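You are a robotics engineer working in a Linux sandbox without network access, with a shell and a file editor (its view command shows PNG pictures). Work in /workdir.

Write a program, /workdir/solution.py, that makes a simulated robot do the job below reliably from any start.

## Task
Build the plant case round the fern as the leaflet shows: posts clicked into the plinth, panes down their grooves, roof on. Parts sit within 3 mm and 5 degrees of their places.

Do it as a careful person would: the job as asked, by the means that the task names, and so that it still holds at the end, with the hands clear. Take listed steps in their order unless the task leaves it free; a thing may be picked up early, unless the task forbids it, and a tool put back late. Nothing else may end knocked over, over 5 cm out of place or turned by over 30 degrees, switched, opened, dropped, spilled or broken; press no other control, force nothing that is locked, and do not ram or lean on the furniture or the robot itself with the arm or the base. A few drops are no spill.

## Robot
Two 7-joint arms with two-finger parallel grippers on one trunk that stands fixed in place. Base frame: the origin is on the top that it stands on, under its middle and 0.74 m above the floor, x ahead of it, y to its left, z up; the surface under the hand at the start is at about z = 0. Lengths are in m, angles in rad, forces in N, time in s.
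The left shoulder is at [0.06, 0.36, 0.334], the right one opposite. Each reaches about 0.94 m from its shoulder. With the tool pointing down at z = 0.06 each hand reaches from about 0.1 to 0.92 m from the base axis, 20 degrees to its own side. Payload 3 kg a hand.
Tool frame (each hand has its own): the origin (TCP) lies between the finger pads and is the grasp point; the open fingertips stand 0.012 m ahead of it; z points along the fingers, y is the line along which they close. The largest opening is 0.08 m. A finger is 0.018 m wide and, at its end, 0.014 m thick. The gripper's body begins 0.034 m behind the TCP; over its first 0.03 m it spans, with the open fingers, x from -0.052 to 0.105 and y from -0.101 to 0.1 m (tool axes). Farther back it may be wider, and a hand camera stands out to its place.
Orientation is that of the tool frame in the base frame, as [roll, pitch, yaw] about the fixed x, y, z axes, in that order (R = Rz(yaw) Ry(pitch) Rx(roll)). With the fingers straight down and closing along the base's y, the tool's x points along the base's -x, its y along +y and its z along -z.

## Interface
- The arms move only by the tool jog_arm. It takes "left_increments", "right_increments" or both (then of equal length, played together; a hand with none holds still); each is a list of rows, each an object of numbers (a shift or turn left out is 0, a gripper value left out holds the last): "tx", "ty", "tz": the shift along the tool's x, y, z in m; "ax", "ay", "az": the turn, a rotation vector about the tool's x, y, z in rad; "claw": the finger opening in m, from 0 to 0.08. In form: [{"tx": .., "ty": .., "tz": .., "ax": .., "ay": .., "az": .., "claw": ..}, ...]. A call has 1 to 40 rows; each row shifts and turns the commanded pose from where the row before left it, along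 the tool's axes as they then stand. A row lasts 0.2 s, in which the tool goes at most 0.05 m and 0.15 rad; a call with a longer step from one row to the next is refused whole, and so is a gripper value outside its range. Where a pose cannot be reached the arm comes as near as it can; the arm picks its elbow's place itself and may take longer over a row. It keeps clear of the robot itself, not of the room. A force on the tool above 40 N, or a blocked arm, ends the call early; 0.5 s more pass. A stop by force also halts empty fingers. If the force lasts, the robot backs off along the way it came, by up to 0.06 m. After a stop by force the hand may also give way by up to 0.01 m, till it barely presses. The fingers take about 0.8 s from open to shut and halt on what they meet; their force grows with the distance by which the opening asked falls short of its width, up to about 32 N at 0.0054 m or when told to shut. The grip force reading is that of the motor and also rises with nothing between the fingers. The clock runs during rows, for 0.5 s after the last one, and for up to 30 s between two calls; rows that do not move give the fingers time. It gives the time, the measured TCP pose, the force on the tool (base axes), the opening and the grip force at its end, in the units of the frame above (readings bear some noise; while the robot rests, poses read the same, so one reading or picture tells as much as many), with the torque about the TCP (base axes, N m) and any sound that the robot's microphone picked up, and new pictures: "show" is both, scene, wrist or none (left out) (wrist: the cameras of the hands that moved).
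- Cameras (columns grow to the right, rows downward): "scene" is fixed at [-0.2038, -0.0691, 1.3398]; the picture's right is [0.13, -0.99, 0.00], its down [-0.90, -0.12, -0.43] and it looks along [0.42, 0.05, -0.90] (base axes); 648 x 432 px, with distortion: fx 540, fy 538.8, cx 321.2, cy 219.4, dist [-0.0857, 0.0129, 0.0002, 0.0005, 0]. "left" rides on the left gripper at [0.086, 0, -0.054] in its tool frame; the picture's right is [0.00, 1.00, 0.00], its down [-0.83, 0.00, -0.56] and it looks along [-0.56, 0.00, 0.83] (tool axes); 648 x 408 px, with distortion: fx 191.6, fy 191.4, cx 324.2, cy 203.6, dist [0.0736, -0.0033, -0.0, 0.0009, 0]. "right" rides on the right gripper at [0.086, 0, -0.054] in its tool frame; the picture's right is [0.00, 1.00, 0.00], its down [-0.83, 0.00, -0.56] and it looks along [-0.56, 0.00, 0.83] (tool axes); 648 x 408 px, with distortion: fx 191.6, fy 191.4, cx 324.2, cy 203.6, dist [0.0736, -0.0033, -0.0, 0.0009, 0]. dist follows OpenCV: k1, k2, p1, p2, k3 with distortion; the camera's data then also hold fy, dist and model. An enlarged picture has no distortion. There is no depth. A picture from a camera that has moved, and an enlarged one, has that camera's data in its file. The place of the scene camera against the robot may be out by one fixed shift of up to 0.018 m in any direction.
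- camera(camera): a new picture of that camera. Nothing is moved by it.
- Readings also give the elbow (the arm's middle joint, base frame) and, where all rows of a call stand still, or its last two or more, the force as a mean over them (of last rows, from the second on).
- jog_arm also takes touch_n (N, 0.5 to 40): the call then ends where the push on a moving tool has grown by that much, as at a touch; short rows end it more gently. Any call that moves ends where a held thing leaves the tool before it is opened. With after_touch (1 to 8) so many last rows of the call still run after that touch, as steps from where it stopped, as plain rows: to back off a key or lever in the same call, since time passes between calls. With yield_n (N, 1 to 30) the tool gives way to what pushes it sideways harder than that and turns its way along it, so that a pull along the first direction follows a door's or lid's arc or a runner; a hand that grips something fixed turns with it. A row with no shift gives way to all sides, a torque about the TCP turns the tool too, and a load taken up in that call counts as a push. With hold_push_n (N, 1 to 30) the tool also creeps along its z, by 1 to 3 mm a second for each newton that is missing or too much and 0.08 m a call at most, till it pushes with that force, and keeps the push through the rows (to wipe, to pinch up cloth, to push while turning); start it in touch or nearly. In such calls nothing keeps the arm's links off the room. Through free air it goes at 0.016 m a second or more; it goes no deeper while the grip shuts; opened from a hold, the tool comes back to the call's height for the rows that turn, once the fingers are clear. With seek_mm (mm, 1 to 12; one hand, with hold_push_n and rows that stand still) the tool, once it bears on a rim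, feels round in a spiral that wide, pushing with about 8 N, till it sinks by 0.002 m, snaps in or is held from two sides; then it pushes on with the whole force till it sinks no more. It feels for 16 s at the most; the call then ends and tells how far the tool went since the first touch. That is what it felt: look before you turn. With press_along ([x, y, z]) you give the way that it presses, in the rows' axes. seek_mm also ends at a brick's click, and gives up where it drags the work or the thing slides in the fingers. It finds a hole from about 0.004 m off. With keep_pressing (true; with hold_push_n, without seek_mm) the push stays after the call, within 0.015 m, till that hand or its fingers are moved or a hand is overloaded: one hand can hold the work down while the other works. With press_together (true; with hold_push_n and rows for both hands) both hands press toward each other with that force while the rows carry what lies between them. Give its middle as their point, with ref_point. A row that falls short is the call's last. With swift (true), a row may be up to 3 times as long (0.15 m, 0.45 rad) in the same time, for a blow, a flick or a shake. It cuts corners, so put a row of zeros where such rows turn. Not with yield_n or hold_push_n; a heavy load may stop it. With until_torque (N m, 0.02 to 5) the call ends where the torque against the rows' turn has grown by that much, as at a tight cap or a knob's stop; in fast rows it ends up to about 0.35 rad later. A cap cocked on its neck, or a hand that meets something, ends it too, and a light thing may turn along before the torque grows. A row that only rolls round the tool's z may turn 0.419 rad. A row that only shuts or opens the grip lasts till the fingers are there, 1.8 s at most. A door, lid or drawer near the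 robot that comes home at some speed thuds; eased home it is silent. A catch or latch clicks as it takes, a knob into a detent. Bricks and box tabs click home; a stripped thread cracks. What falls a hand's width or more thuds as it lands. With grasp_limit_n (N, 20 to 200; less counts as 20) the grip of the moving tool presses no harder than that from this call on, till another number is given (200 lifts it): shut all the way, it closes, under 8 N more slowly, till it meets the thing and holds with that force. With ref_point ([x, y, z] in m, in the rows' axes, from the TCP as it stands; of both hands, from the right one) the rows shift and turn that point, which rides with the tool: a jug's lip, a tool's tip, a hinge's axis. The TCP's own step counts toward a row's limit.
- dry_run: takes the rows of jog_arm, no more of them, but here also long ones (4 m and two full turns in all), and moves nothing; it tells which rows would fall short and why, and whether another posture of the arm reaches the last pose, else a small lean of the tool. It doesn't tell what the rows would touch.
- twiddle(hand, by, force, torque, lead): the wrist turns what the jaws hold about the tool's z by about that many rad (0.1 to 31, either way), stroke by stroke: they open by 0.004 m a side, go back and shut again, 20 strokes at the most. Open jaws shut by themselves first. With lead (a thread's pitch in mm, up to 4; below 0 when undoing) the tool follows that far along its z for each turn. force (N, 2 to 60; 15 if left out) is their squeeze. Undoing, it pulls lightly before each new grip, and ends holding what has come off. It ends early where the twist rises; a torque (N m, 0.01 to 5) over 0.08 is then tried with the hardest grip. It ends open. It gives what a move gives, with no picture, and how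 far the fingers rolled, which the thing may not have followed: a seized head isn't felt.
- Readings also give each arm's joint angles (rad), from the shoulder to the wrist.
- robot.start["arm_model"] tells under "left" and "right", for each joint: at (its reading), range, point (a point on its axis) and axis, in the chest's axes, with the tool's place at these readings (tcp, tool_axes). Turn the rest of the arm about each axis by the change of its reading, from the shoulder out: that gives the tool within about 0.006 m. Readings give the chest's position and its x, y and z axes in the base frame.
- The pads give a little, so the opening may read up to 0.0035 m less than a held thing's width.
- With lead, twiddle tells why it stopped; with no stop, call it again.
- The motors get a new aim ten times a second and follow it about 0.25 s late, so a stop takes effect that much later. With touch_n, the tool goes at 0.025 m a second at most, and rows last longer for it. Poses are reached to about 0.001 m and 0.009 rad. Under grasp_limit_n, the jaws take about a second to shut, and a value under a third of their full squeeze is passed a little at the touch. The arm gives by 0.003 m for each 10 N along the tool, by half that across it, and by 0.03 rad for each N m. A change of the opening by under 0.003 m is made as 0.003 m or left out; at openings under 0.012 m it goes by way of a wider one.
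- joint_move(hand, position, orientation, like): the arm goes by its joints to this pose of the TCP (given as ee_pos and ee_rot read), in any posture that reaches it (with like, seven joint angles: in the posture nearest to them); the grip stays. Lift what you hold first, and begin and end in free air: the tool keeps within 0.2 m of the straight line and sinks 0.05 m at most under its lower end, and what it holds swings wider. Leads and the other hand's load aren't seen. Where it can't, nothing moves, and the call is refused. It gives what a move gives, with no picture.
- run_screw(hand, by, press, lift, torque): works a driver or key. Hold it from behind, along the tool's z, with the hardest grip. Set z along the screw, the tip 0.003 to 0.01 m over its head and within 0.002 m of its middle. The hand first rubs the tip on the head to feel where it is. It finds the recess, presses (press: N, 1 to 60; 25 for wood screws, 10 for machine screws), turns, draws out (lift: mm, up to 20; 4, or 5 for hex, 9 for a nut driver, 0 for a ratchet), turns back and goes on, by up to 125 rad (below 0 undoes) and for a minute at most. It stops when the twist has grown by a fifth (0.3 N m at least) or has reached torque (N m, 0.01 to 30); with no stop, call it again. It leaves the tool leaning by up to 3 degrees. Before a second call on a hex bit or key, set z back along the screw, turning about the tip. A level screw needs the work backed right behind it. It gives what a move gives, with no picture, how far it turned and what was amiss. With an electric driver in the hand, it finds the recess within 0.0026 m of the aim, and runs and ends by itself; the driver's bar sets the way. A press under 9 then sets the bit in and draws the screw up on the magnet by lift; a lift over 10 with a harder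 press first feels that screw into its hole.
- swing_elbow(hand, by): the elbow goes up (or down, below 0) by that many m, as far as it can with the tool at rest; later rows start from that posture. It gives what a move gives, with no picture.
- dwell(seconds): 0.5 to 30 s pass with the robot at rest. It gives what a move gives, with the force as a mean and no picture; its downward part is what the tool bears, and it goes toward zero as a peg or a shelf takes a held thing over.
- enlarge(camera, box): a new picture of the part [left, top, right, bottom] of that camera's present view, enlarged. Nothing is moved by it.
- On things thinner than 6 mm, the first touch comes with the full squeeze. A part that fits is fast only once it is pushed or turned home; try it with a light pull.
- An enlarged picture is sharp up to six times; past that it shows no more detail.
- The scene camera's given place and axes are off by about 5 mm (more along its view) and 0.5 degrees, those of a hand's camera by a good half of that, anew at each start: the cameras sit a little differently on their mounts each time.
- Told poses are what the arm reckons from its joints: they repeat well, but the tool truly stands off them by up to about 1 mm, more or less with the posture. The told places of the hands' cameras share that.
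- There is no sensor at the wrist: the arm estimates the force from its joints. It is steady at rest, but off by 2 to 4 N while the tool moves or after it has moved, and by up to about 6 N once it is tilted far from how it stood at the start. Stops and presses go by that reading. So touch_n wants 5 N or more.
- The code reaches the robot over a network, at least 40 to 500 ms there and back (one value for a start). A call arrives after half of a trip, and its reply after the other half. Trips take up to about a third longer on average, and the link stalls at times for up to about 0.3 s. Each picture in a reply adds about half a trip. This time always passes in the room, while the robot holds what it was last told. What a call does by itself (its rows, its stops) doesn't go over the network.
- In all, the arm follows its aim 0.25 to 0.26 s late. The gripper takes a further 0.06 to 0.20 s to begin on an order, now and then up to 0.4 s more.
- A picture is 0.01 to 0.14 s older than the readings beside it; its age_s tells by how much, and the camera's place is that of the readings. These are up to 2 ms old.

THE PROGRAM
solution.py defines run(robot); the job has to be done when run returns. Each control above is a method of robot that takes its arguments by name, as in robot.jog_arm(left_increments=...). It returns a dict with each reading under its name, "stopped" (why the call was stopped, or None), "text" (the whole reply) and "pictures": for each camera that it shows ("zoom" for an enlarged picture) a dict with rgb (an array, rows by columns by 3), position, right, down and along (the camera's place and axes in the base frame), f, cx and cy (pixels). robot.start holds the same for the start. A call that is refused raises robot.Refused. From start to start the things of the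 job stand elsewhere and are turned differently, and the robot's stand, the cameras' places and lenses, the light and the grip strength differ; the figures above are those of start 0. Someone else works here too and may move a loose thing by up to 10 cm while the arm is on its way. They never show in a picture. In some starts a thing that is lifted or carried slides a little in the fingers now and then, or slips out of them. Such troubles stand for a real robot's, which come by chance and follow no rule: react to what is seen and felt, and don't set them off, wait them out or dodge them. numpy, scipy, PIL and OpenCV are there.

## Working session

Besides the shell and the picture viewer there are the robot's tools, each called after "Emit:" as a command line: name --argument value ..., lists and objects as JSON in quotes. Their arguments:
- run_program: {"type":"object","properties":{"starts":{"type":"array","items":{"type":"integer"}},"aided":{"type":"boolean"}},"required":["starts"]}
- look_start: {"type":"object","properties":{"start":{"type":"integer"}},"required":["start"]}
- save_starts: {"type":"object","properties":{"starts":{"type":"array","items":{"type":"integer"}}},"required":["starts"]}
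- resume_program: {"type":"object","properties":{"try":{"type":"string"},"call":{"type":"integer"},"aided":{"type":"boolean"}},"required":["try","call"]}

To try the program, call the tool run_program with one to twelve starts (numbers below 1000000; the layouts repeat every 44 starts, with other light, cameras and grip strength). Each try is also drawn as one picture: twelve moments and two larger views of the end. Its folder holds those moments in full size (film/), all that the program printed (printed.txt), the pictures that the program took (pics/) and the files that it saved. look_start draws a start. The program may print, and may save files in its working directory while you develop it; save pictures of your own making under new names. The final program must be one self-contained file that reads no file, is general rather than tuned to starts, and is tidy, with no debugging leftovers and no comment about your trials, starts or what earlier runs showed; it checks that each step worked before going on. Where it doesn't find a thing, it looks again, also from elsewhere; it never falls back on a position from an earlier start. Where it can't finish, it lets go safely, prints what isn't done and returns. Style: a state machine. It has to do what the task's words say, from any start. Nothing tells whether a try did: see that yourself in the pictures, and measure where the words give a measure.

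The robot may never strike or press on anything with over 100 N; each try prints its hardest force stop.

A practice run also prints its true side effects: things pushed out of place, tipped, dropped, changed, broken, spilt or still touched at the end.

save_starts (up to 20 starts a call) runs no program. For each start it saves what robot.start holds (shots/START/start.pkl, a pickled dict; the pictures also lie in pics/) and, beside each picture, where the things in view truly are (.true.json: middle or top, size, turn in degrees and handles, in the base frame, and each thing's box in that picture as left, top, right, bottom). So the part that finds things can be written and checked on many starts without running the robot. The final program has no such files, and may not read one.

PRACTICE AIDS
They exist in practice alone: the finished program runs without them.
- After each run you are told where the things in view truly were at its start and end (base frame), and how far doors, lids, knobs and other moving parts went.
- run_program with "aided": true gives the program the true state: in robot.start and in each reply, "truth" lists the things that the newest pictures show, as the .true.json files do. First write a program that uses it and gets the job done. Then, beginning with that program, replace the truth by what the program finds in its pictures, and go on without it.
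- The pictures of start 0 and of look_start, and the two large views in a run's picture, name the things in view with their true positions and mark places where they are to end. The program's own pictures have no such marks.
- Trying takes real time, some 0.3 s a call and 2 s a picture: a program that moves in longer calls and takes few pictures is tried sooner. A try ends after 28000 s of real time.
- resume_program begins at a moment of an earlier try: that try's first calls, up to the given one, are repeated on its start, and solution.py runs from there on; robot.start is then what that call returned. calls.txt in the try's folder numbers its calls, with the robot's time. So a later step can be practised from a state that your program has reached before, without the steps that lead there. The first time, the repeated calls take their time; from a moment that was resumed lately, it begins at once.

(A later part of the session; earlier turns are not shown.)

```bash
cd /workdir && cat dev/m4_job.py
```

```text
# ---------------------------------------------------------------- the job

STATIONS = [((0.34, 0.33, 0.34), 22), ((0.46, 0.25, 0.36), 38), ((0.33, 0.06, 0.34), 15)]     # left hand: place, tilt
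NEAR_STATION = ((0.25, 0.2, 0.34), 45)      # sees the bench beside the robot's foot
UNKNOWN = [block(frame([0.36, 0, 0]), (0.2, 0.55), 0.24)]
HOVER = 0.004           # a part is lined up this far over its seat's mouth
TIGHT = -0.004          # the least room for a short move; the balls round the hand are a little generous
FEELS = [(0, 0), (0, 0), (1, 0), (-1, 0), (0, 1), (0, -1), (2, 0), (-2, 0), (1, 1), (-1, -1), (1, -1), (-1, 1)]     # mm
MOST_TROUBLES = 14


def leaflet_blocks(x, y, half):
    """Steps that cover the leaflet, which leans back from its foot at x."""
    return [block(frame([x + 0.1 + LEAFLET_SLOPE * low, y, 0]), (0.11, half), low + 0.045) for low in np.arange(0, 0.26, 0.045)]


class Job:
    """The state machine: each state is a method that returns the next one."""

    def __init__(self, robot):
        self.robot, self.reply = robot, robot.start
        self.arms = [Arm(self, hand) for hand in ("left", "right")]
        self.eyes = {arm: View(robot.start["pictures"][arm.hand], arm) for arm in self.arms}
        self.room = leaflet_blocks(0.49, 0, 0.3)
        self.plinth = None
        self.loose, self.built, self.racks, self.boards, self.calibrated = [], [], [], [], []
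        self.arm = self.part = self.grip = None
        self.seating = True
        self.troubles = self.misses = 0
        self.tried = Counter()      # for each arm and grip, what counts against it for the present part
        self.fast = False           # the held part has snapped into its seat, or sticks there
        self.random = np.random.default_rng(0)

    def run(self):
        state = self.begin
        while state:
            try:
                state = state()
            except (Trouble, self.robot.Refused) as trouble:
                print("%s: %s" % (state.__name__, trouble))
                self.troubles += 1
                state = self.recover if self.troubles < MOST_TROUBLES else self.give_up

    # ------------------------------------------------------------ helpers

    def call(self, name, **arguments):
        reply = getattr(self.robot, name)(**arguments)
        self.reply = {**self.reply, **reply}
        if "snap" in (reply.get("heard") or "") and self.holds() and self.part.kind is POST:
            self.fast = True
        return reply

    def again(self, why, state):
        """Goes back to a state that needs no new look round, unless that has been done too often."""
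        if self.troubles + 1 >= MOST_TROUBLES:
            raise Trouble(why)
        print(why)
        self.troubles += 1
        return state

    def other(self, arm):
        return self.arms[arm is self.arms[0]]

    def open_seats(self, kind):
        return [seat for seat in kind.seats if not any(part.seat is seat for part in self.built)]

    def room_built(self, margin=0.0):
        return [one for part in self.built for one in room_taken(part.kind, self.plinth.pose @ part.seat, margin)]

    def obstacles(self, without=None):
        if self.plinth is None:
            return self.room + UNKNOWN
        blocks = self.room + self.racks + [block(self.plinth.pose, PLINTH_HALF, PLINTH_TOP)] + self.room_built()
        return blocks + [one for part in self.loose if part is not without for one in room_taken(part.kind, part.pose)]

    def go(self, arm, posture, blocks):
        """One arm works at a time; the other waits high up."""
        idle = self.other(arm)
        if np.abs(idle.posture - PARKED).max() > 0.15:
            idle.travel(PARKED, blocks)
        arm.travel(posture, blocks)

    def look(self, arm, points=None):
        """A new picture from the hand's camera, enlarged to show the points."""
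        if points is not None:
            eye = self.eyes[arm]
            pixels = eye.pixels(carry(inverse(arm.pose @ inverse(eye.tool) @ eye.camera), points))
            low, high = np.clip(pixels.min(0), 0, eye.size), np.clip(pixels.max(0), 0, eye.size)
            share = max(1 / 6, ((high - low + 16) / eye.size).max())
            if share < 0.85:
                corner = np.clip((low + high - share * eye.size) / 2, 0, (1 - share) * eye.size)
                box = np.r_[corner, corner + share * eye.size].astype(int).tolist()
                return View(self.call("enlarge", camera=arm.hand, box=box)["pictures"]["zoom"], arm)
        return View(self.call("camera", camera=arm.hand)["pictures"][arm.hand], arm)

    def case(self, spread, pose=None):
        """The plinth with what is built on it, as one body that stands level."""
        shape = plinth_shape()
        for part in self.built:
            shape.add(part.shape, part.seat, edges=part.kind is POST)
        pose = self.plinth.pose if pose is None else pose
        return Body(shape, upright(pose[:3, 3], yaw_of(pose)), doubt(spread, 0.0005, 0.15, spread * 500))

    def case_corners(self):
        top = POST_HEIGHT if len(self.built) > 1 else PLINTH_TOP
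        return carry(self.plinth.pose, [(*np.multiply(PLINTH_HALF, corner), z) for corner in CORNERS for z in (0, top)])

    def floor_under(self, poses, without):
        """For posts lying at these poses: the height of the one level surface that is under each (or nan), and the room round it."""
        points = np.array([carry(pose, POST.balls) for pose in poses])
        edge = block_distance(points, self.boards) if len(self.boards) == len(BOARD_BEYOND) else 0 * points[..., 0]
        floor = np.where(edge.min(1) > 0.018, 0, np.where(edge.max(1) < -0.008, BOARD, np.nan))
        return floor, block_distance(points, self.obstacles(without) + CAMERA_MAST + [arm.chain.column for arm in self.arms]).min(1)

    def bed_down(self, part):
        """Puts right what is known of a lying post without a picture."""
        if part.kind is POST and part.lies:
            (floor,), (room,) = self.floor_under([part.pose], part)
            part.flat = abs(part.middle[2] - 0.009 - floor) < 0.008 and room > 0.008 and abs(part.pose[2, 2]) < 0.14
            part.square_up()

    def holds(self):
        if self.part is None or not self.part.held:
            return False
        return max(0.4 * self.grip.width, self.grip.width - 0.008) < self.arm.opening < self.grip.width + 0.007

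    # ------------------------------------------------------------ looking round

    def begin(self):
        for arm in self.arms:
            arm.move(frame([0.43, arm.pose[1, 3], 0.38], arm.aim[:3, :3]), 0.04)
        return self.survey

    def survey(self):
        """Looks over the bench from several places, and finds the plinth and the parts that are still to go in."""
        views, blocks = [], self.room + UNKNOWN
        for arm in self.arms:
            if arm is self.arm and self.holds():
                continue
            for (x, y, z), tilt in STATIONS + [NEAR_STATION] * bool(self.troubles):
                elsewhere = self.random.uniform(-1, 1, 3) * [0.04, 0.06, 0.01] * bool(self.troubles)
                place = [x, y if arm.hand == "left" else -y, z] + elsewhere
                ways = [[hand_down(place, yaw * DEG, tilt * DEG)] for yaw in (0, -20, 20)]
                self.go(arm, arm.choose(ways, blocks, np.array([0, 1, 1]))[1], blocks)
                views.append(self.look(arm))
        survey = Survey(views)
        if self.plinth is None:
            self.find_room(survey)
        self.find_case(survey)
        if self.holds():
            return self.carry_over
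        if len(self.calibrated) < len(self.arms):
            self.find_parts(survey)
            for arm in self.arms[::-1]:
                if arm not in self.calibrated:
                    self.calibrate(arm)
            survey = Survey(views)
        self.find_parts(survey)
        if any(map(self.missing, KINDS)) and not self.troubles:
            raise Trouble("some part is not to be seen")
        return self.approach

    def find_room(self, survey):
        nearby = [block(frame(), (0.44, 1), 1)] + [block(frame([0, y, 0]), (1, 0.4), 1) for y in (-0.6, 0.6)]
        score, pose = survey.find(LEAFLET_MARKS, [frame()], taken=nearby)[0]
        self.room = leaflet_blocks(*pose[:2, 3], LEAFLET_HALF + 0.08) if score > 0.6 else leaflet_blocks(0.49, 0, 0.3)
        roof = survey.find(ROOF.marks, ROOF.rests)[0][1]
        self.room.append(block(frame([0.65, max(0.55, roof[1, 3] + 0.23), 0]), (0.05, 0.07), 0.6, radius=0.085))    # the plant's corner

    def find_case(self, survey):
        """Finds the plinth by its own marks and those of what stands on it."""
        standing = [part for part in self.built if part.kind in (FERN, POST)]
        marks = np.vstack([PLINTH_MARKS] + [np.c_[carry(part.seat, part.kind.marks[:, :3]), part.kind.marks[:, 3:] * [1, 0.3]]
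                                            for part in standing])
        if self.plinth is None:
            poses = [survey.find(marks, turned(frame(), 180, 3))[0][1]]
        else:
            rests = [upright((0, 0, 0), yaw_of(self.plinth.pose) + twist * DEG) for twist in range(-60, 61, 3)]
            poses = [self.plinth.pose, survey.find(marks, rests)[0][1]]
        cases = [self.case(0.003, pose) for pose in poses]
        for case in cases:
            Fit(survey.nearest_views(case.pose[:3, 3]), [case]).run()
            TRACE('case', case, survey.score(marks, case.pose))
        case = max(cases, key=lambda case: case.support)
        if case.support < 0.15:
            raise Trouble("the plinth is not to be seen")
        self.plinth = Body(plinth_shape(), upright(case.pose[:3, 3] * [1, 1, 0], yaw_of(case.pose)))

    def missing(self, kind):
        return len(self.open_seats(kind)) - sum(part.kind is kind for part in self.loose)

    def find_parts(self, survey):
        """Colours tell where a part may be, and its edges whether it is there. Fallen parts are sought last."""
        self.built = [part for part in self.built
                      if part.kind is not FERN or survey.score(FERN.marks, self.plinth.pose @ part.seat) > 0.15]
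        self.loose, taken = [], self.room_built(0.004) + self.room[:1]
        for fallen, kinds in product((False, True), ([ROOF], [POST], PANES, [FERN])):
            ranked = []
            for kind in filter(self.missing, kinds):
                count = self.missing(kind) + 2 * len(kinds) + 7 * fallen
                for score, pose in survey.find(kind.marks, kind.falls if fallen else kind.rests, count, taken):
                    if score > 0.4:
                        part = Part(kind, pose)
                        part.locate(survey.nearest_views(part.middle), part.guesses(), scales=(0.8,))
                        TRACE('found', score, part)
                        ranked.append((score * part.support, part))
            for merit, part in sorted(ranked, key=lambda pair: -pair[0]):
                overlap = (block_distance(carry(part.pose, part.kind.balls), taken) < 0.004).mean()
                if self.missing(part.kind) and merit > part.kind.least_merit and (part.kind is ROOF or overlap < 0.1):
                    self.loose.append(part)
                    taken = taken + room_taken(part.kind, part.pose, 0.004)
        if not self.built:
            self.racks = [block(part.pose, *RACKS[part.kind]) for part in self.loose if part.kind in RACKS]
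            rows = {beyond: [part for part in self.loose if part.kind in kinds] for kinds, beyond in BOARD_BEYOND.items()}
            self.boards = [board_under(row, beyond) for beyond, row in rows.items() if len(row) > 2]
        for part in self.loose:
            self.bed_down(part)

    def calibrate(self, arm):
        """Rolls the hand over the plinth: the three views tell how the camera truly sits on it."""
        above = self.plinth.pose[:3, 3] + UP * 0.15
        ways = [[hand_down(above, (middle + roll) * DEG) for roll in (110, 0, -110)] for middle in range(-60, 61, 30)]
        self.go(arm, arm.choose(ways, self.obstacles())[1], self.obstacles())
        views = [self.look(arm, self.case_corners())]
        for _ in range(2):
            arm.move(arm.aim @ upright((0, 0, 0), -110 * DEG))
            views.append(self.look(arm, self.case_corners()))
        for spread in (0.005, 0.002):
            case = self.case(spread)
            arm.mount = arm.mount @ Fit(views, [case], mount_doubt=MOUNT_UNKNOWN * spread / 0.005).run().mount_change
            self.plinth.pose = case.pose
        TRACE('calibrated', arm.hand, case, arm.mount)
        if case.support < 0.3:
            arm.mount = np.eye(4)
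            raise Trouble("the plinth is not where it was seen")
        self.calibrated.append(arm)

    # ------------------------------------------------------------ taking a part

    def asides(self, kind):
        """Where a part may be laid for a new grip: the fern on the plinth, a post on a free piece of the bench."""
        if kind is FERN:
            return [self.plinth.pose @ upright((0.062 * a, -0.048 * b, PLINTH_TOP + 0.0275), b * 90 * DEG) @ frame(rotation=LYING)
                    for a, b in CORNERS]
        poses = [upright((x, y, 0.009), yaw * DEG) @ frame([-POST_HEIGHT / 2, 0, 0], LYING)
                 for x, y, yaw in product(np.arange(0.14, 0.48, 0.03), np.arange(-0.45, 0.46, 0.03), range(0, 360, 45))]
        floor, room = self.floor_under(poses, self.part)
        free = [shifted(poses[k], UP * floor[k]) for k in self.random.permutation(len(poses)) if floor[k] >= 0 and room[k] > 0.035]
        return list(islice((pose for pose in free if self.can_reach(Part(kind, pose), FLAT_GRIP)), 24))

    def can_reach(self, part, grip):
        return any(hand_fits(part.pose @ upright((0, 0, 0), yaw * DEG) @ grip.open_pose, part.kind.opening, self.obstacles(part))
                   for yaw in range(0, 360, part.kind.period))

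    def plan(self, kind, parts, grips, targets, rise):
        """The cheapest arm, part, grip and way with which one of the parts gets to one of the targets."""
        for how in (dict(tries=16), dict(tries=64, room=-0.001)):
            least, best = np.inf, None
            for grip, arm in product(grips, self.arms):
                cost = grip.cost + self.tried[arm, grip]
                if cost < least and any(self.can_reach(part, grip) for part in parts):
                    cost += best_way(arm, kind, grip.pose, targets, self.obstacles(parts[0]), rise, near=HOME, **how).cost
                    for part in parts:
                        if cost < least:
                            way = best_way(arm, kind, grip.open_pose, [part.pose], self.obstacles(part), **how)
                            if cost + way.cost < least:
                                least, best = cost + way.cost, (arm, part, grip, way)
            if best:
                TRACE('plan', kind.name, best[0].hand, least, best[2].pose)
                return best
        return None

    def plan_seating(self, kind, parts):
< truncated lines 276-306 >
...ind = self.arm, self.part, self.part.kind
        others = [other for other in self.loose if other is not part]
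        aslant = self.look_aslant() if kind in PANES else []
        for attempt in range(4):
            views = aslant + [self.look(arm, carry(part.pose, kind.corners * [1.2, 1.2, 1]))]
            part.locate(views, [part.pose] if attempt else part.guesses(), others)
            self.bed_down(part)
            TRACE('sight', part)
            if part.support < 0.3:
                raise Trouble("the %s is not where it was seen" % kind.name)
            tool = part.pose @ self.grip.open_pose
            distance, angle = gap(arm.pose, standoff(tool))
            if angle > 45 * DEG or arm.room_along([standoff(tool), tool], self.obstacles(part)) < TIGHT:
                return self.again("the %s has to be taken in another way" % kind.name, self.approach)
            if not arm.move(standoff(tool), touch_n=10):
                raise Trouble("the hand met something before the %s" % kind.name)
            if distance < 0.006 and angle < 6 * DEG:
                break
        return self.take

    def look_aslant(self):
        """A view from beside a pane, which from above shows only its edge."""
        arm, start = self.arm, self.arm.aim
        goals = [start @ frame([0, side * 0.05, -0.02]) for side in (-1, 1)]
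        rooms = [arm.room_along([goal], self.obstacles()) for goal in goals]
        if max(rooms) < 0:
            return []
        arm.move(goals[np.argmax(rooms)])
        view = self.look(arm, carry(self.part.pose, self.part.kind.corners * [1.2, 1.2, 1]))
        arm.move(start)
        return [view]

    def take(self):
        """Closes the fingers on the part and lifts it, unless it stands in a seat already."""
        arm, part, kind = self.arm, self.part, self.part.kind
        tool = part.pose @ self.grip.open_pose
        if not any(arm.move(tool, 0.01, touch_n=8) for _ in range(2)):
            if self.seating or gap(arm.pose, tool)[0] > 0.01:       # a shallow grip will do for laying it aside
                raise Trouble("the hand met something at the %s" % kind.name)
            arm.lift(0.001)
        if abs(arm.grip(0.0, self.grip.squeeze) - self.grip.width) > min(0.003, 0.6 * self.grip.width):
            raise Trouble("the fingers did not close on the %s" % kind.name)
        self.loose.remove(part)
        part.origin, part.held, self.misses, self.fast = part.pose, True, 0, False
        part.pose = part.taken = shifted(inverse(self.grip.pose), (inverse(arm.aim) @ tool)[:3, 3])
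        arm.load = np.c_[carry(part.pose, kind.balls), np.full(len(kind.balls), BALL)]
        for part.seat in self.open_seats(kind):
            if kind is POST and gap(self.over_seat(0), part.origin)[0] < 0.005:
                return self.click
        if not arm.lift(LIFT, 0.0125) or not self.holds():
            raise Trouble("the %s did not come up" % kind.name)
        return self.carry_over

    def way_down(self, pose):
        return best_way(self.arm, self.part.kind, inverse(self.part.pose), [pose], self.obstacles(), LIFT, tries=48)

    def put_down(self, way):
        """Sets the held part down by touch, and lets go of it."""
        arm, part = self.arm, self.part
        if np.isinf(way.cost):
            raise Trouble("there is no place to put the %s down" % part.kind.name)
        self.go(arm, way.posture, self.obstacles())
        arm.lift(0.02 - LIFT, 0.005, touch_n=10)
        arm.lift((way.pose - arm.pose @ part.pose)[2, 3] - 0.012, 0.004, touch_n=5)
        self.let_go()
        self.loose.append(part)
        self.bed_down(part)

    def lay_aside(self):
        """Lays the part down in such a way that it can be taken anew with a better grip."""
        kind = self.part.kind
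        ways = {Part(kind, pose): self.way_down(pose) for pose in self.asides(kind)}
        places = sorted((place for place in ways if np.isfinite(ways[place].cost)), key=lambda place: ways[place].cost)
        plan = places and self.plan_seating(kind, places)
        self.put_down(ways[plan[1]] if plan else Way(np.inf))
        return self.approach

    # ------------------------------------------------------------ seating a part

    def carry_over(self):
        """Carries the part to above a seat, and sees how it now sits in the hand. The far seats come first."""
        if not self.seating:
            return self.lay_aside
        arm, part, kind, seats = self.arm, self.part, self.part.kind, self.open_seats(self.part.kind)
        poses = [self.plinth.pose @ seat for seat in seats]
        nearness = [-3 * np.linalg.norm(pose[:2, 3] - arm.chain.points[0, :2]) for pose in poses]
        way = best_way(arm, kind, inverse(part.pose), poses, self.obstacles(), kind.rise, nearness, tries=64, room=-0.001)
        if np.isinf(way.cost):
            raise Trouble("the %s cannot be brought to a seat" % kind.name)
        part.seat = seats[way.index]
        self.go(arm, way.posture, self.obstacles())
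        self.measure_both(0.003, closely=False)
        return self.line_up

    def measure_both(self, spread, closely=True):
        """Measures the case and the held part in the same pictures."""
        arm, part, kind = self.arm, self.part, self.part.kind
        if not self.holds():
            raise Trouble("the %s is no longer in the hand" % kind.name)
        views = [self.look(arm, np.vstack([self.case_corners(), carry(arm.pose @ part.pose, kind.corners)]))]
        part.locate_in_hand(views[0])
        if closely and kind not in (FERN, ROOF):
            ends = [(side * kind.size[0], 0, 0) for side in (-1, 1)]
            ends = np.array([carry(pose, ends) for pose in (self.over_seat(kind.depth), arm.pose @ part.pose)])
            near = ends[:, np.argmax(ends[0] @ arm.pose[:3, 0])]
            views.append(self.look(arm, np.vstack([near + 0.015 * way for way in np.vstack([np.eye(3), -np.eye(3)])])))
        for scale in (1, 0.4):
            case = self.case(spread * scale)
            part.doubt = kind.held_doubt * scale * (0.6 if kind.slips else 0.6 + 0.4 * min(self.misses, 5))
            FIT(Fit(views, [case, part]).run())
            self.plinth.pose = case.pose
        arm.load[:, :3] = carry(part.pose, kind.balls)
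        TRACE('both', case, part)
        if case.support < (0.28 if closely else 0.2):
            raise Trouble("the case is not where it was seen")

    def over_seat(self, height):
        """The pose of the held part at this height over its seat."""
        seat = shifted(self.plinth.pose @ self.part.seat, UP * height)
        return nearest_turn(self.part.kind, seat, self.arm.pose @ self.part.pose)

    def height(self):
        """How far the held part is from sitting home."""
        return (self.arm.pose @ self.part.pose - self.over_seat(0))[2, 3]

    def vantage(self):
        """The pose near the seat's mouth in which the held part is measured against it."""
        back, above = self.part.kind.vantage
        return shifted(self.over_seat(self.part.kind.depth + above), -back * unit(self.arm.pose[:3, 0] * [1, 1, 0]))

    def line_up(self):
        """Brings the part near its seat's mouth, by sight."""
        arm, part = self.arm, self.part
        for _ in range(4):
            if arm.room_along([self.vantage() @ inverse(part.pose)], self.obstacles(), NO_LOAD) < TIGHT:
                raise Trouble("there is no room to line the %s up" % part.kind.name)
            if not arm.steer(part.pose, self.vantage()):
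                return self.after_touch()
            self.measure_both(0.001)
            distance, angle = gap(arm.pose @ part.pose, self.vantage())
            if distance < 0.003 and angle < 1.2 * DEG:
                break
        return self.enter

    def after_touch(self):
        """A post that touches early may have slid down in the fingers and be in its socket all the same."""
        may_be_in = self.part.kind is POST and self.height() < POST.depth + MOST_SLIDE
        return self.click if may_be_in else self.back_out

    def enter(self):
        """Feels whether the part goes into its seat's mouth; after a miss it is tried a little to one side."""
        arm, part, kind = self.arm, self.part, self.part.kind
        ahead = unit(arm.pose[:3, 0] * [1, 1, 0])
        aside = 0.001 * np.array(FEELS[self.misses % len(FEELS)]) @ [ahead, np.cross(UP, ahead)]
        target = shifted(self.over_seat(kind.depth + HOVER), aside)
        if not arm.steer(part.pose, target):
            return self.after_touch()
        arm.settle(part.pose, target)
        TRACE('hover', part, (arm.pose @ part.pose - target)[:3, 3] * 1000)
        arm.lift(max(kind.depth - 0.01, -0.004) - self.height(), 0.002, touch_n=6)
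        TRACE('entered', kind.depth - self.height())
        if not self.holds():
            return self.release
        if kind is POST:
            on_rim = self.height() > kind.depth - 0.0035 and self.misses % 3 != 2
            return self.back_out if on_rim else self.click
        if kind in PANES:
            part.locate_in_hand(self.look(arm, carry(arm.pose @ part.pose, kind.corners)))
            TRACE('in mouth', part)
            if gap(arm.pose @ part.pose, self.over_seat(0))[1] > 2.5 * DEG:
                return self.back_out
        return self.lower if self.height() < kind.depth - 0.0035 else self.back_out

    def lower(self):
        """Lets the part down till it bears on its seat. Rubbing on the way may pass for a touch, so it pushes on."""
        arm, kind = self.arm, self.part.kind
        for _ in range(4):
            if self.height() > 0.008 and self.holds():
                arm.lift(0.005 - self.height(), 0.005, touch_n=12)
        for _ in range(2):
            if self.height() > 0.002 and self.holds():
                arm.lift(-min(self.height(), 0.01) - 0.004, 0.002, touch_n=7)
        TRACE('lowered', self.height())
        home = self.height() < (0.03 if kind in PANES else kind.depth / 2)
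        return self.release if home or not self.holds() else self.back_out

    def click(self):
        """Presses the post till it snaps in. If it does not, the height at which it stands tells how far it has slid."""
        arm, part = self.arm, self.part
        for force in (18, 26, 32):
            if self.fast or not self.holds():
                return self.release
            if arm.lift(-0.016, 0.002, touch_n=force):
                return self.back_out
        TRACE('pressed', self.height())
        if self.height() > POST.depth + 0.003:
            part.pose = part.taken = part.taken @ frame(UP * (POST.depth - self.height()))
        return self.back_out

    def draw_up(self, height):
        """Lifts the held part with a light pull, and tells whether it came. The first stop may be a false one."""
        goal = shifted(self.arm.aim, UP * height)
        return any(self.arm.move(goal, height / 8, touch_n=force) for force in (6, 8))

    def back_out(self):
        """Draws the part up for a new try. One that is fast is let go and looked at; so is the fern, which hides its foot."""
        kind = self.part.kind
        self.misses += 1
        if self.fast or (kind is FERN and self.misses > 2):
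            return self.release
        rise = max(0.004, kind.depth + kind.vantage[1] - 0.005 - self.height())
        self.fast = not (self.draw_up(0.008) and self.draw_up(rise))
        if self.fast:
            return self.release
        if self.misses % 6 == 0:
            raise Trouble("the %s does not go in" % kind.name)
        return self.line_up

    def let_go(self):
        arm, part = self.arm, self.part
        part.pose, part.held, arm.load = arm.pose @ part.pose, False, NO_LOAD
        arm.grip(part.kind.opening)
        arm.move(standoff(arm.aim), 0.02)

    def release(self):
        self.let_go()
        return self.check

    def check(self):
        """Looks whether the part sits in its seat."""
        arm, part, kind = self.arm, self.part, self.part.kind
        part.pose = nearest_turn(kind, self.plinth.pose @ part.seat, part.pose)
        views = [self.look(arm, np.vstack([self.case_corners(), carry(part.pose, kind.corners)])),
                 self.look(arm, carry(part.pose, kind.corners))]
        for scale in (1, 0.4):
            case = self.case(0.002 * scale)
            part.doubt = scale * doubt(0.001, 0.002, 1 if kind in (FERN, ROOF) else 0.4, 0 if kind is FERN else 0.7)
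            FIT(Fit(views, [case, part]).run())
            self.plinth.pose = case.pose
        seat = nearest_turn(kind, case.pose @ part.seat, part.pose)
        distance, angle = gap(part.pose, seat)
        TRACE('check', case, part, inverse(seat) @ part.pose)
        self.part = None
        if part.support < 0.3:
            raise Trouble("the %s is not to be seen in its seat" % kind.name)
        if self.fast if kind is POST else distance < 0.003 and angle < 2.5 * DEG:
            self.built.append(part)
            self.tried.clear()
            return self.approach
        self.loose.append(part)
        return self.again("the %s does not sit well" % kind.name, self.approach)

    # ------------------------------------------------------------ trouble and the end

    def get_clear(self):
        """Opens an empty hand, and draws the hand up as far as there is room."""
        arm, part = self.arm, self.part
        if not self.holds():
            self.part, arm.load = None, NO_LOAD
            arm.grip(max(arm.opening, part.kind.opening if part else 0))
        heights = [height for height in (0.34 - arm.pose[2, 3], 0.1, 0.05) if 0 < height <= 0.34 - arm.pose[2, 3]]
        room = min(0.0, arm.room_along([arm.pose], self.obstacles(part), NO_LOAD)) + TIGHT
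        for height in heights:
            if arm.room_along([shifted(arm.pose, UP * height)], self.obstacles(part), NO_LOAD) > room:
                arm.lift(height, 0.02, touch_n=12)
                break

    def recover(self):
        if self.holds() and self.fast:
            return self.release
        if self.arm:
            self.get_clear()
        return self.survey

    def give_up(self):
        """Puts a held part back where it was taken from, and draws the hands away."""
        print("not done:", ", ".join(kind.name for kind in KINDS for _ in self.open_seats(kind)))
        if self.arm:
            with suppress(Trouble, self.robot.Refused):
                if self.holds() and self.fast:
                    self.let_go()
                self.get_clear()
                if self.holds():
                    self.put_down(self.way_down(self.part.origin))
            with suppress(Trouble, self.robot.Refused):
                if self.holds():
                    self.arm.lift(-self.arm.pose[2, 3], 0.01, touch_n=8)
                    self.let_go()
                self.arm.travel(PARKED, self.obstacles())

    def finish(self):
        self.arm.travel(PARKED, self.obstacles())
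        print("the case is built")


def run(robot):
    Job(robot).run()
```

```bash
cd /workdir && sed -n 272,310p dev/m4_job.py && cat dev/m3_parts.py
```

```text
                return best
        return None

    def plan_seating(self, kind, parts):
        return self.plan(kind, parts, kind.grips, [self.plinth.pose @ seat for seat in self.open_seats(kind)], kind.rise)

    def approach(self):
        """Brings the hand up to the next part; one that lies, or is astray on the plinth, comes first."""
        kind = next((kind for kind in KINDS if self.open_seats(kind)), None)
        if kind is None:
            return self.finish
        parts = [part for part in self.loose if part.kind is kind]
        parts = [part for part in parts if part.lies or np.linalg.norm((part.pose - self.plinth.pose)[:2, 3]) < 0.125] or parts
        if not parts:
            raise Trouble("no %s is to be seen" % kind.name)
        plan = self.plan_seating(kind, [part for part in parts if part.flat or not (kind is POST and part.lies)])
        self.seating = plan is not None
        if plan is None and kind.spare_grips:
            plan = self.plan(kind, parts, kind.spare_grips, self.asides(kind), LIFT)
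        if plan is None:
            raise Trouble("no arm can take the %s" % kind.name)
        self.arm, self.part, self.grip, way = plan
        self.part.pose = way.pose
        self.tried[self.arm, self.grip] += 1.5
        self.arm.grip(kind.opening)
        try:
            self.go(self.arm, way.posture, self.obstacles())
        except NoWay as trouble:
            self.tried[self.arm, self.grip] += 15
            return self.again(str(trouble), self.approach)
        return self.sight

    def sight(self):
        """Measures the part from close by, till the hand stands right before it."""
        arm, part, kind = self.arm, self.part, self.part.kind
        others = [other for other in self.loose if other is not part]
        aslant = self.look_aslant() if kind in PANES else []
        for attempt in range(4):
            views = aslant + [self.look(arm, carry(part.pose, kind.corners * [1.2, 1.2, 1]))]


# ---------------------------------------------------------------- the parts

@dataclass(eq=False)
class Grip:
    pose: np.ndarray    # of the tool, in the part's frame
    width: float        # of what the fingers hold
    cost: float = 0.0
    squeeze: float = 200
    skew: float = 0.0   # the hand comes turned by this much, and the closing fingers turn the part

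    @property
    def open_pose(self):
        return self.pose @ upright((0, 0, 0), self.skew * DEG)


@dataclass(eq=False)
class Kind:
    """A kind of part. Its frame has the origin under its middle and z along its height."""
    name: str
    shape: Shape
    tiers: list         # boxes that cover it, the widest first: half length, half width, height
    period: int         # degrees about z after which it is the same again
    marks: np.ndarray
    rests: list         # the ways in which it may stand
    least_merit: float  # of its colours' score times its edges' support, seen from afar
    grips: list
    opening: float      # of the fingers round it
    seats: list         # in the plinth's frame
    depth: float        # how far it sinks into a seat
    rise: float         # how far over a seat it is brought at first
    vantage: tuple = (0.0, 0.006)       # how far back from a seat's mouth, and how far over it, both are seen well
    play: tuple = (2, 0.4, 2, 0.7, 3, 0.7)      # doubt of how it sits in the fingers: mm and degrees, in the tool's axes
    slips: list = ()            # the swings (degrees) and slides between the pads that the hand's camera can tell apart
    falls: list = ()            # the ways in which it may lie after a fall
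    spare_grips: list = ()      # grips with which it can only be laid aside

    @property
    def size(self):
        return np.max(self.tiers, 0)

    @property
    def held_doubt(self):
        return np.multiply(self.play, [0.001] * 3 + [DEG] * 3)

    @property
    def corners(self):
        x, y, z = self.size
        return np.array(list(product((-x, x), (-y, y), (0, z))))

    @property
    def balls(self):
        """Middles of balls of BALL radius that fill it."""
        halves = np.maximum(self.size * [1, 1, 0.5] - 0.01, 0)
        spans = [np.linspace(-half, half, 1 + int(np.ceil(half / 0.014))) for half in halves]
        return np.array(list(product(*spans))) + UP * self.size[2] / 2


BALL = 0.016
LYING = turn(EY * 90 * DEG)
FERN = Kind(
    "fern", fern_shape(), [(0.0275, 0.0275, 0.051), (0.0245, 0.0245, 0.101)], 15, FERN_MARKS,
    rests=[frame(UP * 0.004), frame(UP * PLINTH_TOP)] + turned(frame(UP * 0.028, LYING), 360, 15), least_merit=0.09,
    grips=[Grip(hand_down(UP * 0.042, 0, tilt * DEG), 0.0542, cost, 20) for tilt, cost in ((65, 0.0), (61, 1.5), (72, 2.0))]
    + [Grip(hand_down(UP * height, 0, tilt * DEG), 0.049, 12, 20)
       for height, tilt in ((0.076, 0), (0.081, 22), (0.083, 42))],
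    opening=0.074, seats=[frame(UP * PLINTH_TOP)], depth=0.0076, rise=0.05, play=(0.03, 0.01, 0.03, 0.01, 0.05, 0.01),
    spare_grips=[Grip(hand_down(UP * height, 0, tilt * DEG) @ upright((0, 0, 0), roll), width, cost)
                 for height, tilt, width, cost in ((0.042, 100, 0.0542, 0), (0.02, 100, 0.0495, 1), (0.02, 128, 0.0495, 1))
                 for roll in (0, np.pi)])


def lying_grip(height, tilt, cost, skew=0.0, spare=0.002):
    """A grip on a lying post that keeps the fingertips off the bench."""
    back = 0.012 * abs(np.sin(tilt * DEG)) + 0.009 * abs(np.cos(tilt * DEG)) - 0.009 + spare
    return Grip(hand_down([np.sign(tilt) * back, 0, height], 0, tilt * DEG), 0.018, cost, skew=skew)


FLAT_GRIP = lying_grip(0.126, -45, 8)
POST = Kind(
    "post", post_shape(), [(0.009, 0.009, POST_HEIGHT)], 90, POST_MARKS, rests=[frame(UP * 0.01)], least_merit=0.2,
    grips=[Grip(hand_down(UP * height, 0, tilt * DEG), 0.018, cost) for height, tilt, cost in (
        (0.122, 0, 0.5), (0.122, 20, 0), (0.124, 40, 0.5), (0.135, 25, 3), (0.135, 45, 3.5))]
    + [FLAT_GRIP, lying_grip(0.11, -52, 9)],
    opening=0.04, seats=[frame([*SOCKET * corner, PLINTH_TOP - PEG_HEIGHT]) for corner in CORNERS], depth=PEG_HEIGHT, rise=0.17,
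    play=(0.25, 0.6, 0.25, 0.8, 1.3, 0.8),
    falls=[rest for height in (0.012, 0.025) for rest in turned(frame([-0.08, 0, height], LYING), 180, 4)],
    spare_grips=[lying_grip(height, tilt, 30 * abs(height - 0.08) + abs(skew) / 8 + 300 * spare, skew, spare)
                 for spare, skew, height, tilt in product((0.002, 0.008), (0, -28, 28), (0.08, 0.125, 0.028), (-90, 90))])
LONG_PANE, SHORT_PANE = (Kind(
    name, pane_shape(half), [(half, 0.004, PANE_HEIGHT)], 180, pane_marks(half),
    rests=turned(frame(UP * BOARD), 180, 5), least_merit=0.15,
    grips=[Grip(hand_down([0.0545 - half, 0, 0.107]), 0.004)],      # under the rail, where the camera sees the pane's end
    opening=0.024, seats=[upright((side * x, side * y, PLINTH_TOP), yaw) for side in (1, -1)],
    depth=POST_HEIGHT - PEG_HEIGHT, rise=0.18, vantage=(0.009, 0.015), slips=[(swing, 0) for swing in range(-32, 33, 8)])
    for name, half, x, y, yaw in (("long pane", 0.0745, 0, SOCKET[1], 0), ("short pane", 0.0545, SOCKET[0], 0, 90 * DEG)))
ROOF = Kind(
    "roof", roof_shape(), [(0.094 - 0.0125 * k, 0.074 - 0.014 * k, 0.018 + 0.008 * k) for k in range(5)] + [(0.012, 0.012, 0.076)],
    180, ROOF_MARKS,
    rests=turned(frame(UP * BOARD), 180, 4), least_merit=0.15,
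    grips=[Grip(hand_down(UP * 0.065, 90 * DEG), 0.022)],       # the camera then sees past its long side
    opening=0.05, seats=[frame(UP * POST_HEIGHT)], depth=0.007, rise=0.052, vantage=(0.035, 0.015),
    slips=[(0, 0), (-7, 0), (7, 0), (0, 0.006), (0, 0.012)], falls=turned(frame(UP * 0.154), 180, 4))
PANES = (LONG_PANE, SHORT_PANE)
RACKS = {POST: ((0.03, 0.03), 0.027), **dict.fromkeys(PANES, ((0.042, 0.015), 0.037))}      # half sizes, height
BOARD_HALF = (0.16, 0.15)
BOARD_BEYOND = {(POST,): 0.105, PANES: -0.0365}     # how far a board's middle lies beyond the middle of the row on it
KINDS = [FERN, POST, LONG_PANE, SHORT_PANE, ROOF]       # in the leaflet's order


def room_taken(kind, pose, margin=0.0):
    """Upright blocks that cover a part."""
    level = upright(pose[:3, 3] * [1, 1, 0], np.arctan2(*pose[1::-1, np.argmin(np.abs(pose[2, ::2])) * 2]))
    blocks = []
    for x, y, z in kind.tiers:
        corners = carry(inverse(level) @ pose, list(product((-x, x), (-y, y), (0, z))))
        low, high = corners.min(0), corners.max(0)
        blocks.append(block(level @ frame((low + high) / 2), (high - low)[:2] / 2, high[2], radius=margin))
    return blocks


def board_under(row, beyond):
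    """The board that carries a row of parts, as a block without top or bottom."""
    middles = np.array([part.middle for part in row])
    along = np.linalg.svd(middles - middles.mean(0))[2][0]
    yaw = wrap(np.arctan2(along[1], along[0]), 90 * DEG)
    return block(upright(middles.mean(0), yaw) @ frame(EX * beyond), BOARD_HALF, 1, -1)


def doubt(across, up, lean, spin):
    return np.array([across, across, up, lean * DEG, lean * DEG, spin * DEG])


def nearest_turn(kind, pose, like):
    """Of the poses in which the part looks as it does at this one, the one that is nearest to another."""
    twist = yaw_of(inverse(pose) @ like)
    return pose @ upright((0, 0, 0), twist if kind is FERN else twist - wrap(twist, kind.period * DEG))


def standoff(tool):
    """From where the hand comes to a grip, and where it goes from it: from the side if it lies that flat."""
    return tool @ frame(-EZ * 0.06) if lean_of(tool) < 125 * DEG else shifted(tool, UP * 0.07)


@dataclass
class Way:
    """How the hand gets to a part at a pose, and away with it; or back the other way."""
    cost: float
    index: int = 0              # which of the poses it serves
    pose: np.ndarray = None     # of the part, turned as the grip needs it
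    posture: np.ndarray = None  # where the way begins


LIFT = 0.05     # a part is drawn up this far from where it was taken


def hand_fits(tool, opening, blocks):
    """Whether the hand has room at a pose, with its fingers closing about level and not pointing up."""
    balls = hand_balls(opening)
    free = block_distance(carry(tool, balls[:, :3]), blocks) - balls[:, 3]
    return tool[2, 2] < 0.1 and abs(tool[2, 1]) < 0.55 and free.min() > -0.002


def best_way(arm, kind, grip, poses, blocks, rise=None, extra=None, **how):
    """The cheapest way for an arm to take a part from one of the poses or, from a rise above it, to put it there."""
    options = [(k, pose @ upright((0, 0, 0), yaw * DEG)) for k, pose in enumerate(poses) for yaw in range(0, 360, kind.period)]
    options = [(k, pose) for k, pose in options if hand_fits(pose @ grip, kind.opening, blocks)]
    if not options:
        return Way(np.inf)
    ways = [[shifted(pose @ grip, UP * (rise or LIFT)), pose @ grip, standoff(pose @ grip)] for _, pose in options]
    costs, postures = arm.postures([way[::-1] for way in ways] if rise else ways, blocks, kind.opening, NO_LOAD, **how)
    costs += [10 * abs(way[1][2, 1]) + (extra[k] if extra else 0) for way, (k, _) in zip(ways, options)]
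    best = np.argmin(costs)
    return Way(costs[best], *options[best], postures[best])


class Part(Body):
    def __init__(self, kind, pose):
        super().__init__(kind.shape, pose)
        self.kind, self.seat, self.origin = kind, None, pose
        self.flat = False       # it lies with its whole length on a level surface
        self.taken = None       # its pose in the hand, by the grip and by what was felt since

    @property
    def middle(self):
        return carry(self.pose, UP * self.kind.size[2] / 2)

    @property
    def lies(self):
        return lean_of(self.pose) > 30 * DEG

    def square_up(self):
        """A lying post has two faces upright, and one that lies flat is level."""
        axis = unit(self.pose[:3, 2] * [1, 1, not self.flat])
        side = unit(np.cross(UP, axis))
        self.pose = frame(self.middle - axis * POST_HEIGHT / 2, np.c_[np.cross(side, axis), side, axis])

    def guesses(self):
        """The poses in which it would look much the same from afar."""
        if self.kind is not POST:
            return [self.pose]
        if self.lies:
            return [self.pose, self.pose @ frame(UP * (POST_HEIGHT + PEG_HEIGHT), turn(EY * np.pi))]
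        return [self.pose @ upright((0, 0, 0), twist * DEG) for twist in (0, -30, 30)]

    def locate(self, views, guesses, others=(), scales=(1, 0.4)):
        """Fits the loose part to the views, from the best of the guesses."""
        kind = self.kind
        if self.lies:
            spread = doubt(0.004, 0.002, 0.3, 5) if self.flat else doubt(0.004, 0.004, 6, 5)
        elif kind in (FERN, ROOF):
            spread = doubt(0.004, 0.004, 1.5, 0 if kind is FERN else 5)
        else:
            spread = doubt(0.004, 0.0015, 0.7, 10 if kind is POST else 5)
        bodies = [Body(kind.shape, guess) for guess in guesses]
        for body, scale in product(bodies, scales):
            body.doubt = scale * spread
            FIT(Fit(views, [body], others).run())
        best = max(bodies, key=lambda body: body.support)
        self.pose, self.support = nearest_turn(kind, best.pose, self.pose), best.support

    def locate_in_hand(self, view):
        """Fits the held part to a view. Between the pads it may have slid down or swung, but no more than that."""
        if not self.kind.slips:
            self.pose = self.taken
            return
        change = self.pose @ inverse(self.taken)
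        guesses = [frame(change[:3, 3] * [1, 0, 1], turn(EY * turn_of(change[:3, :3])[1])) @ self.taken]
        guesses += [frame(rotation=turn(EY * swing * DEG)) @ self.taken @ frame(-UP * slide) for swing, slide in self.kind.slips]
        bodies = [Body(self.shape, guess, self.kind.held_doubt, held=True) for guess in guesses]
        for body in bodies:
            Fit([view], [body]).run()
        bodies[0].support += 0.02
        self.pose = max(bodies, key=lambda body: body.support).pose
```

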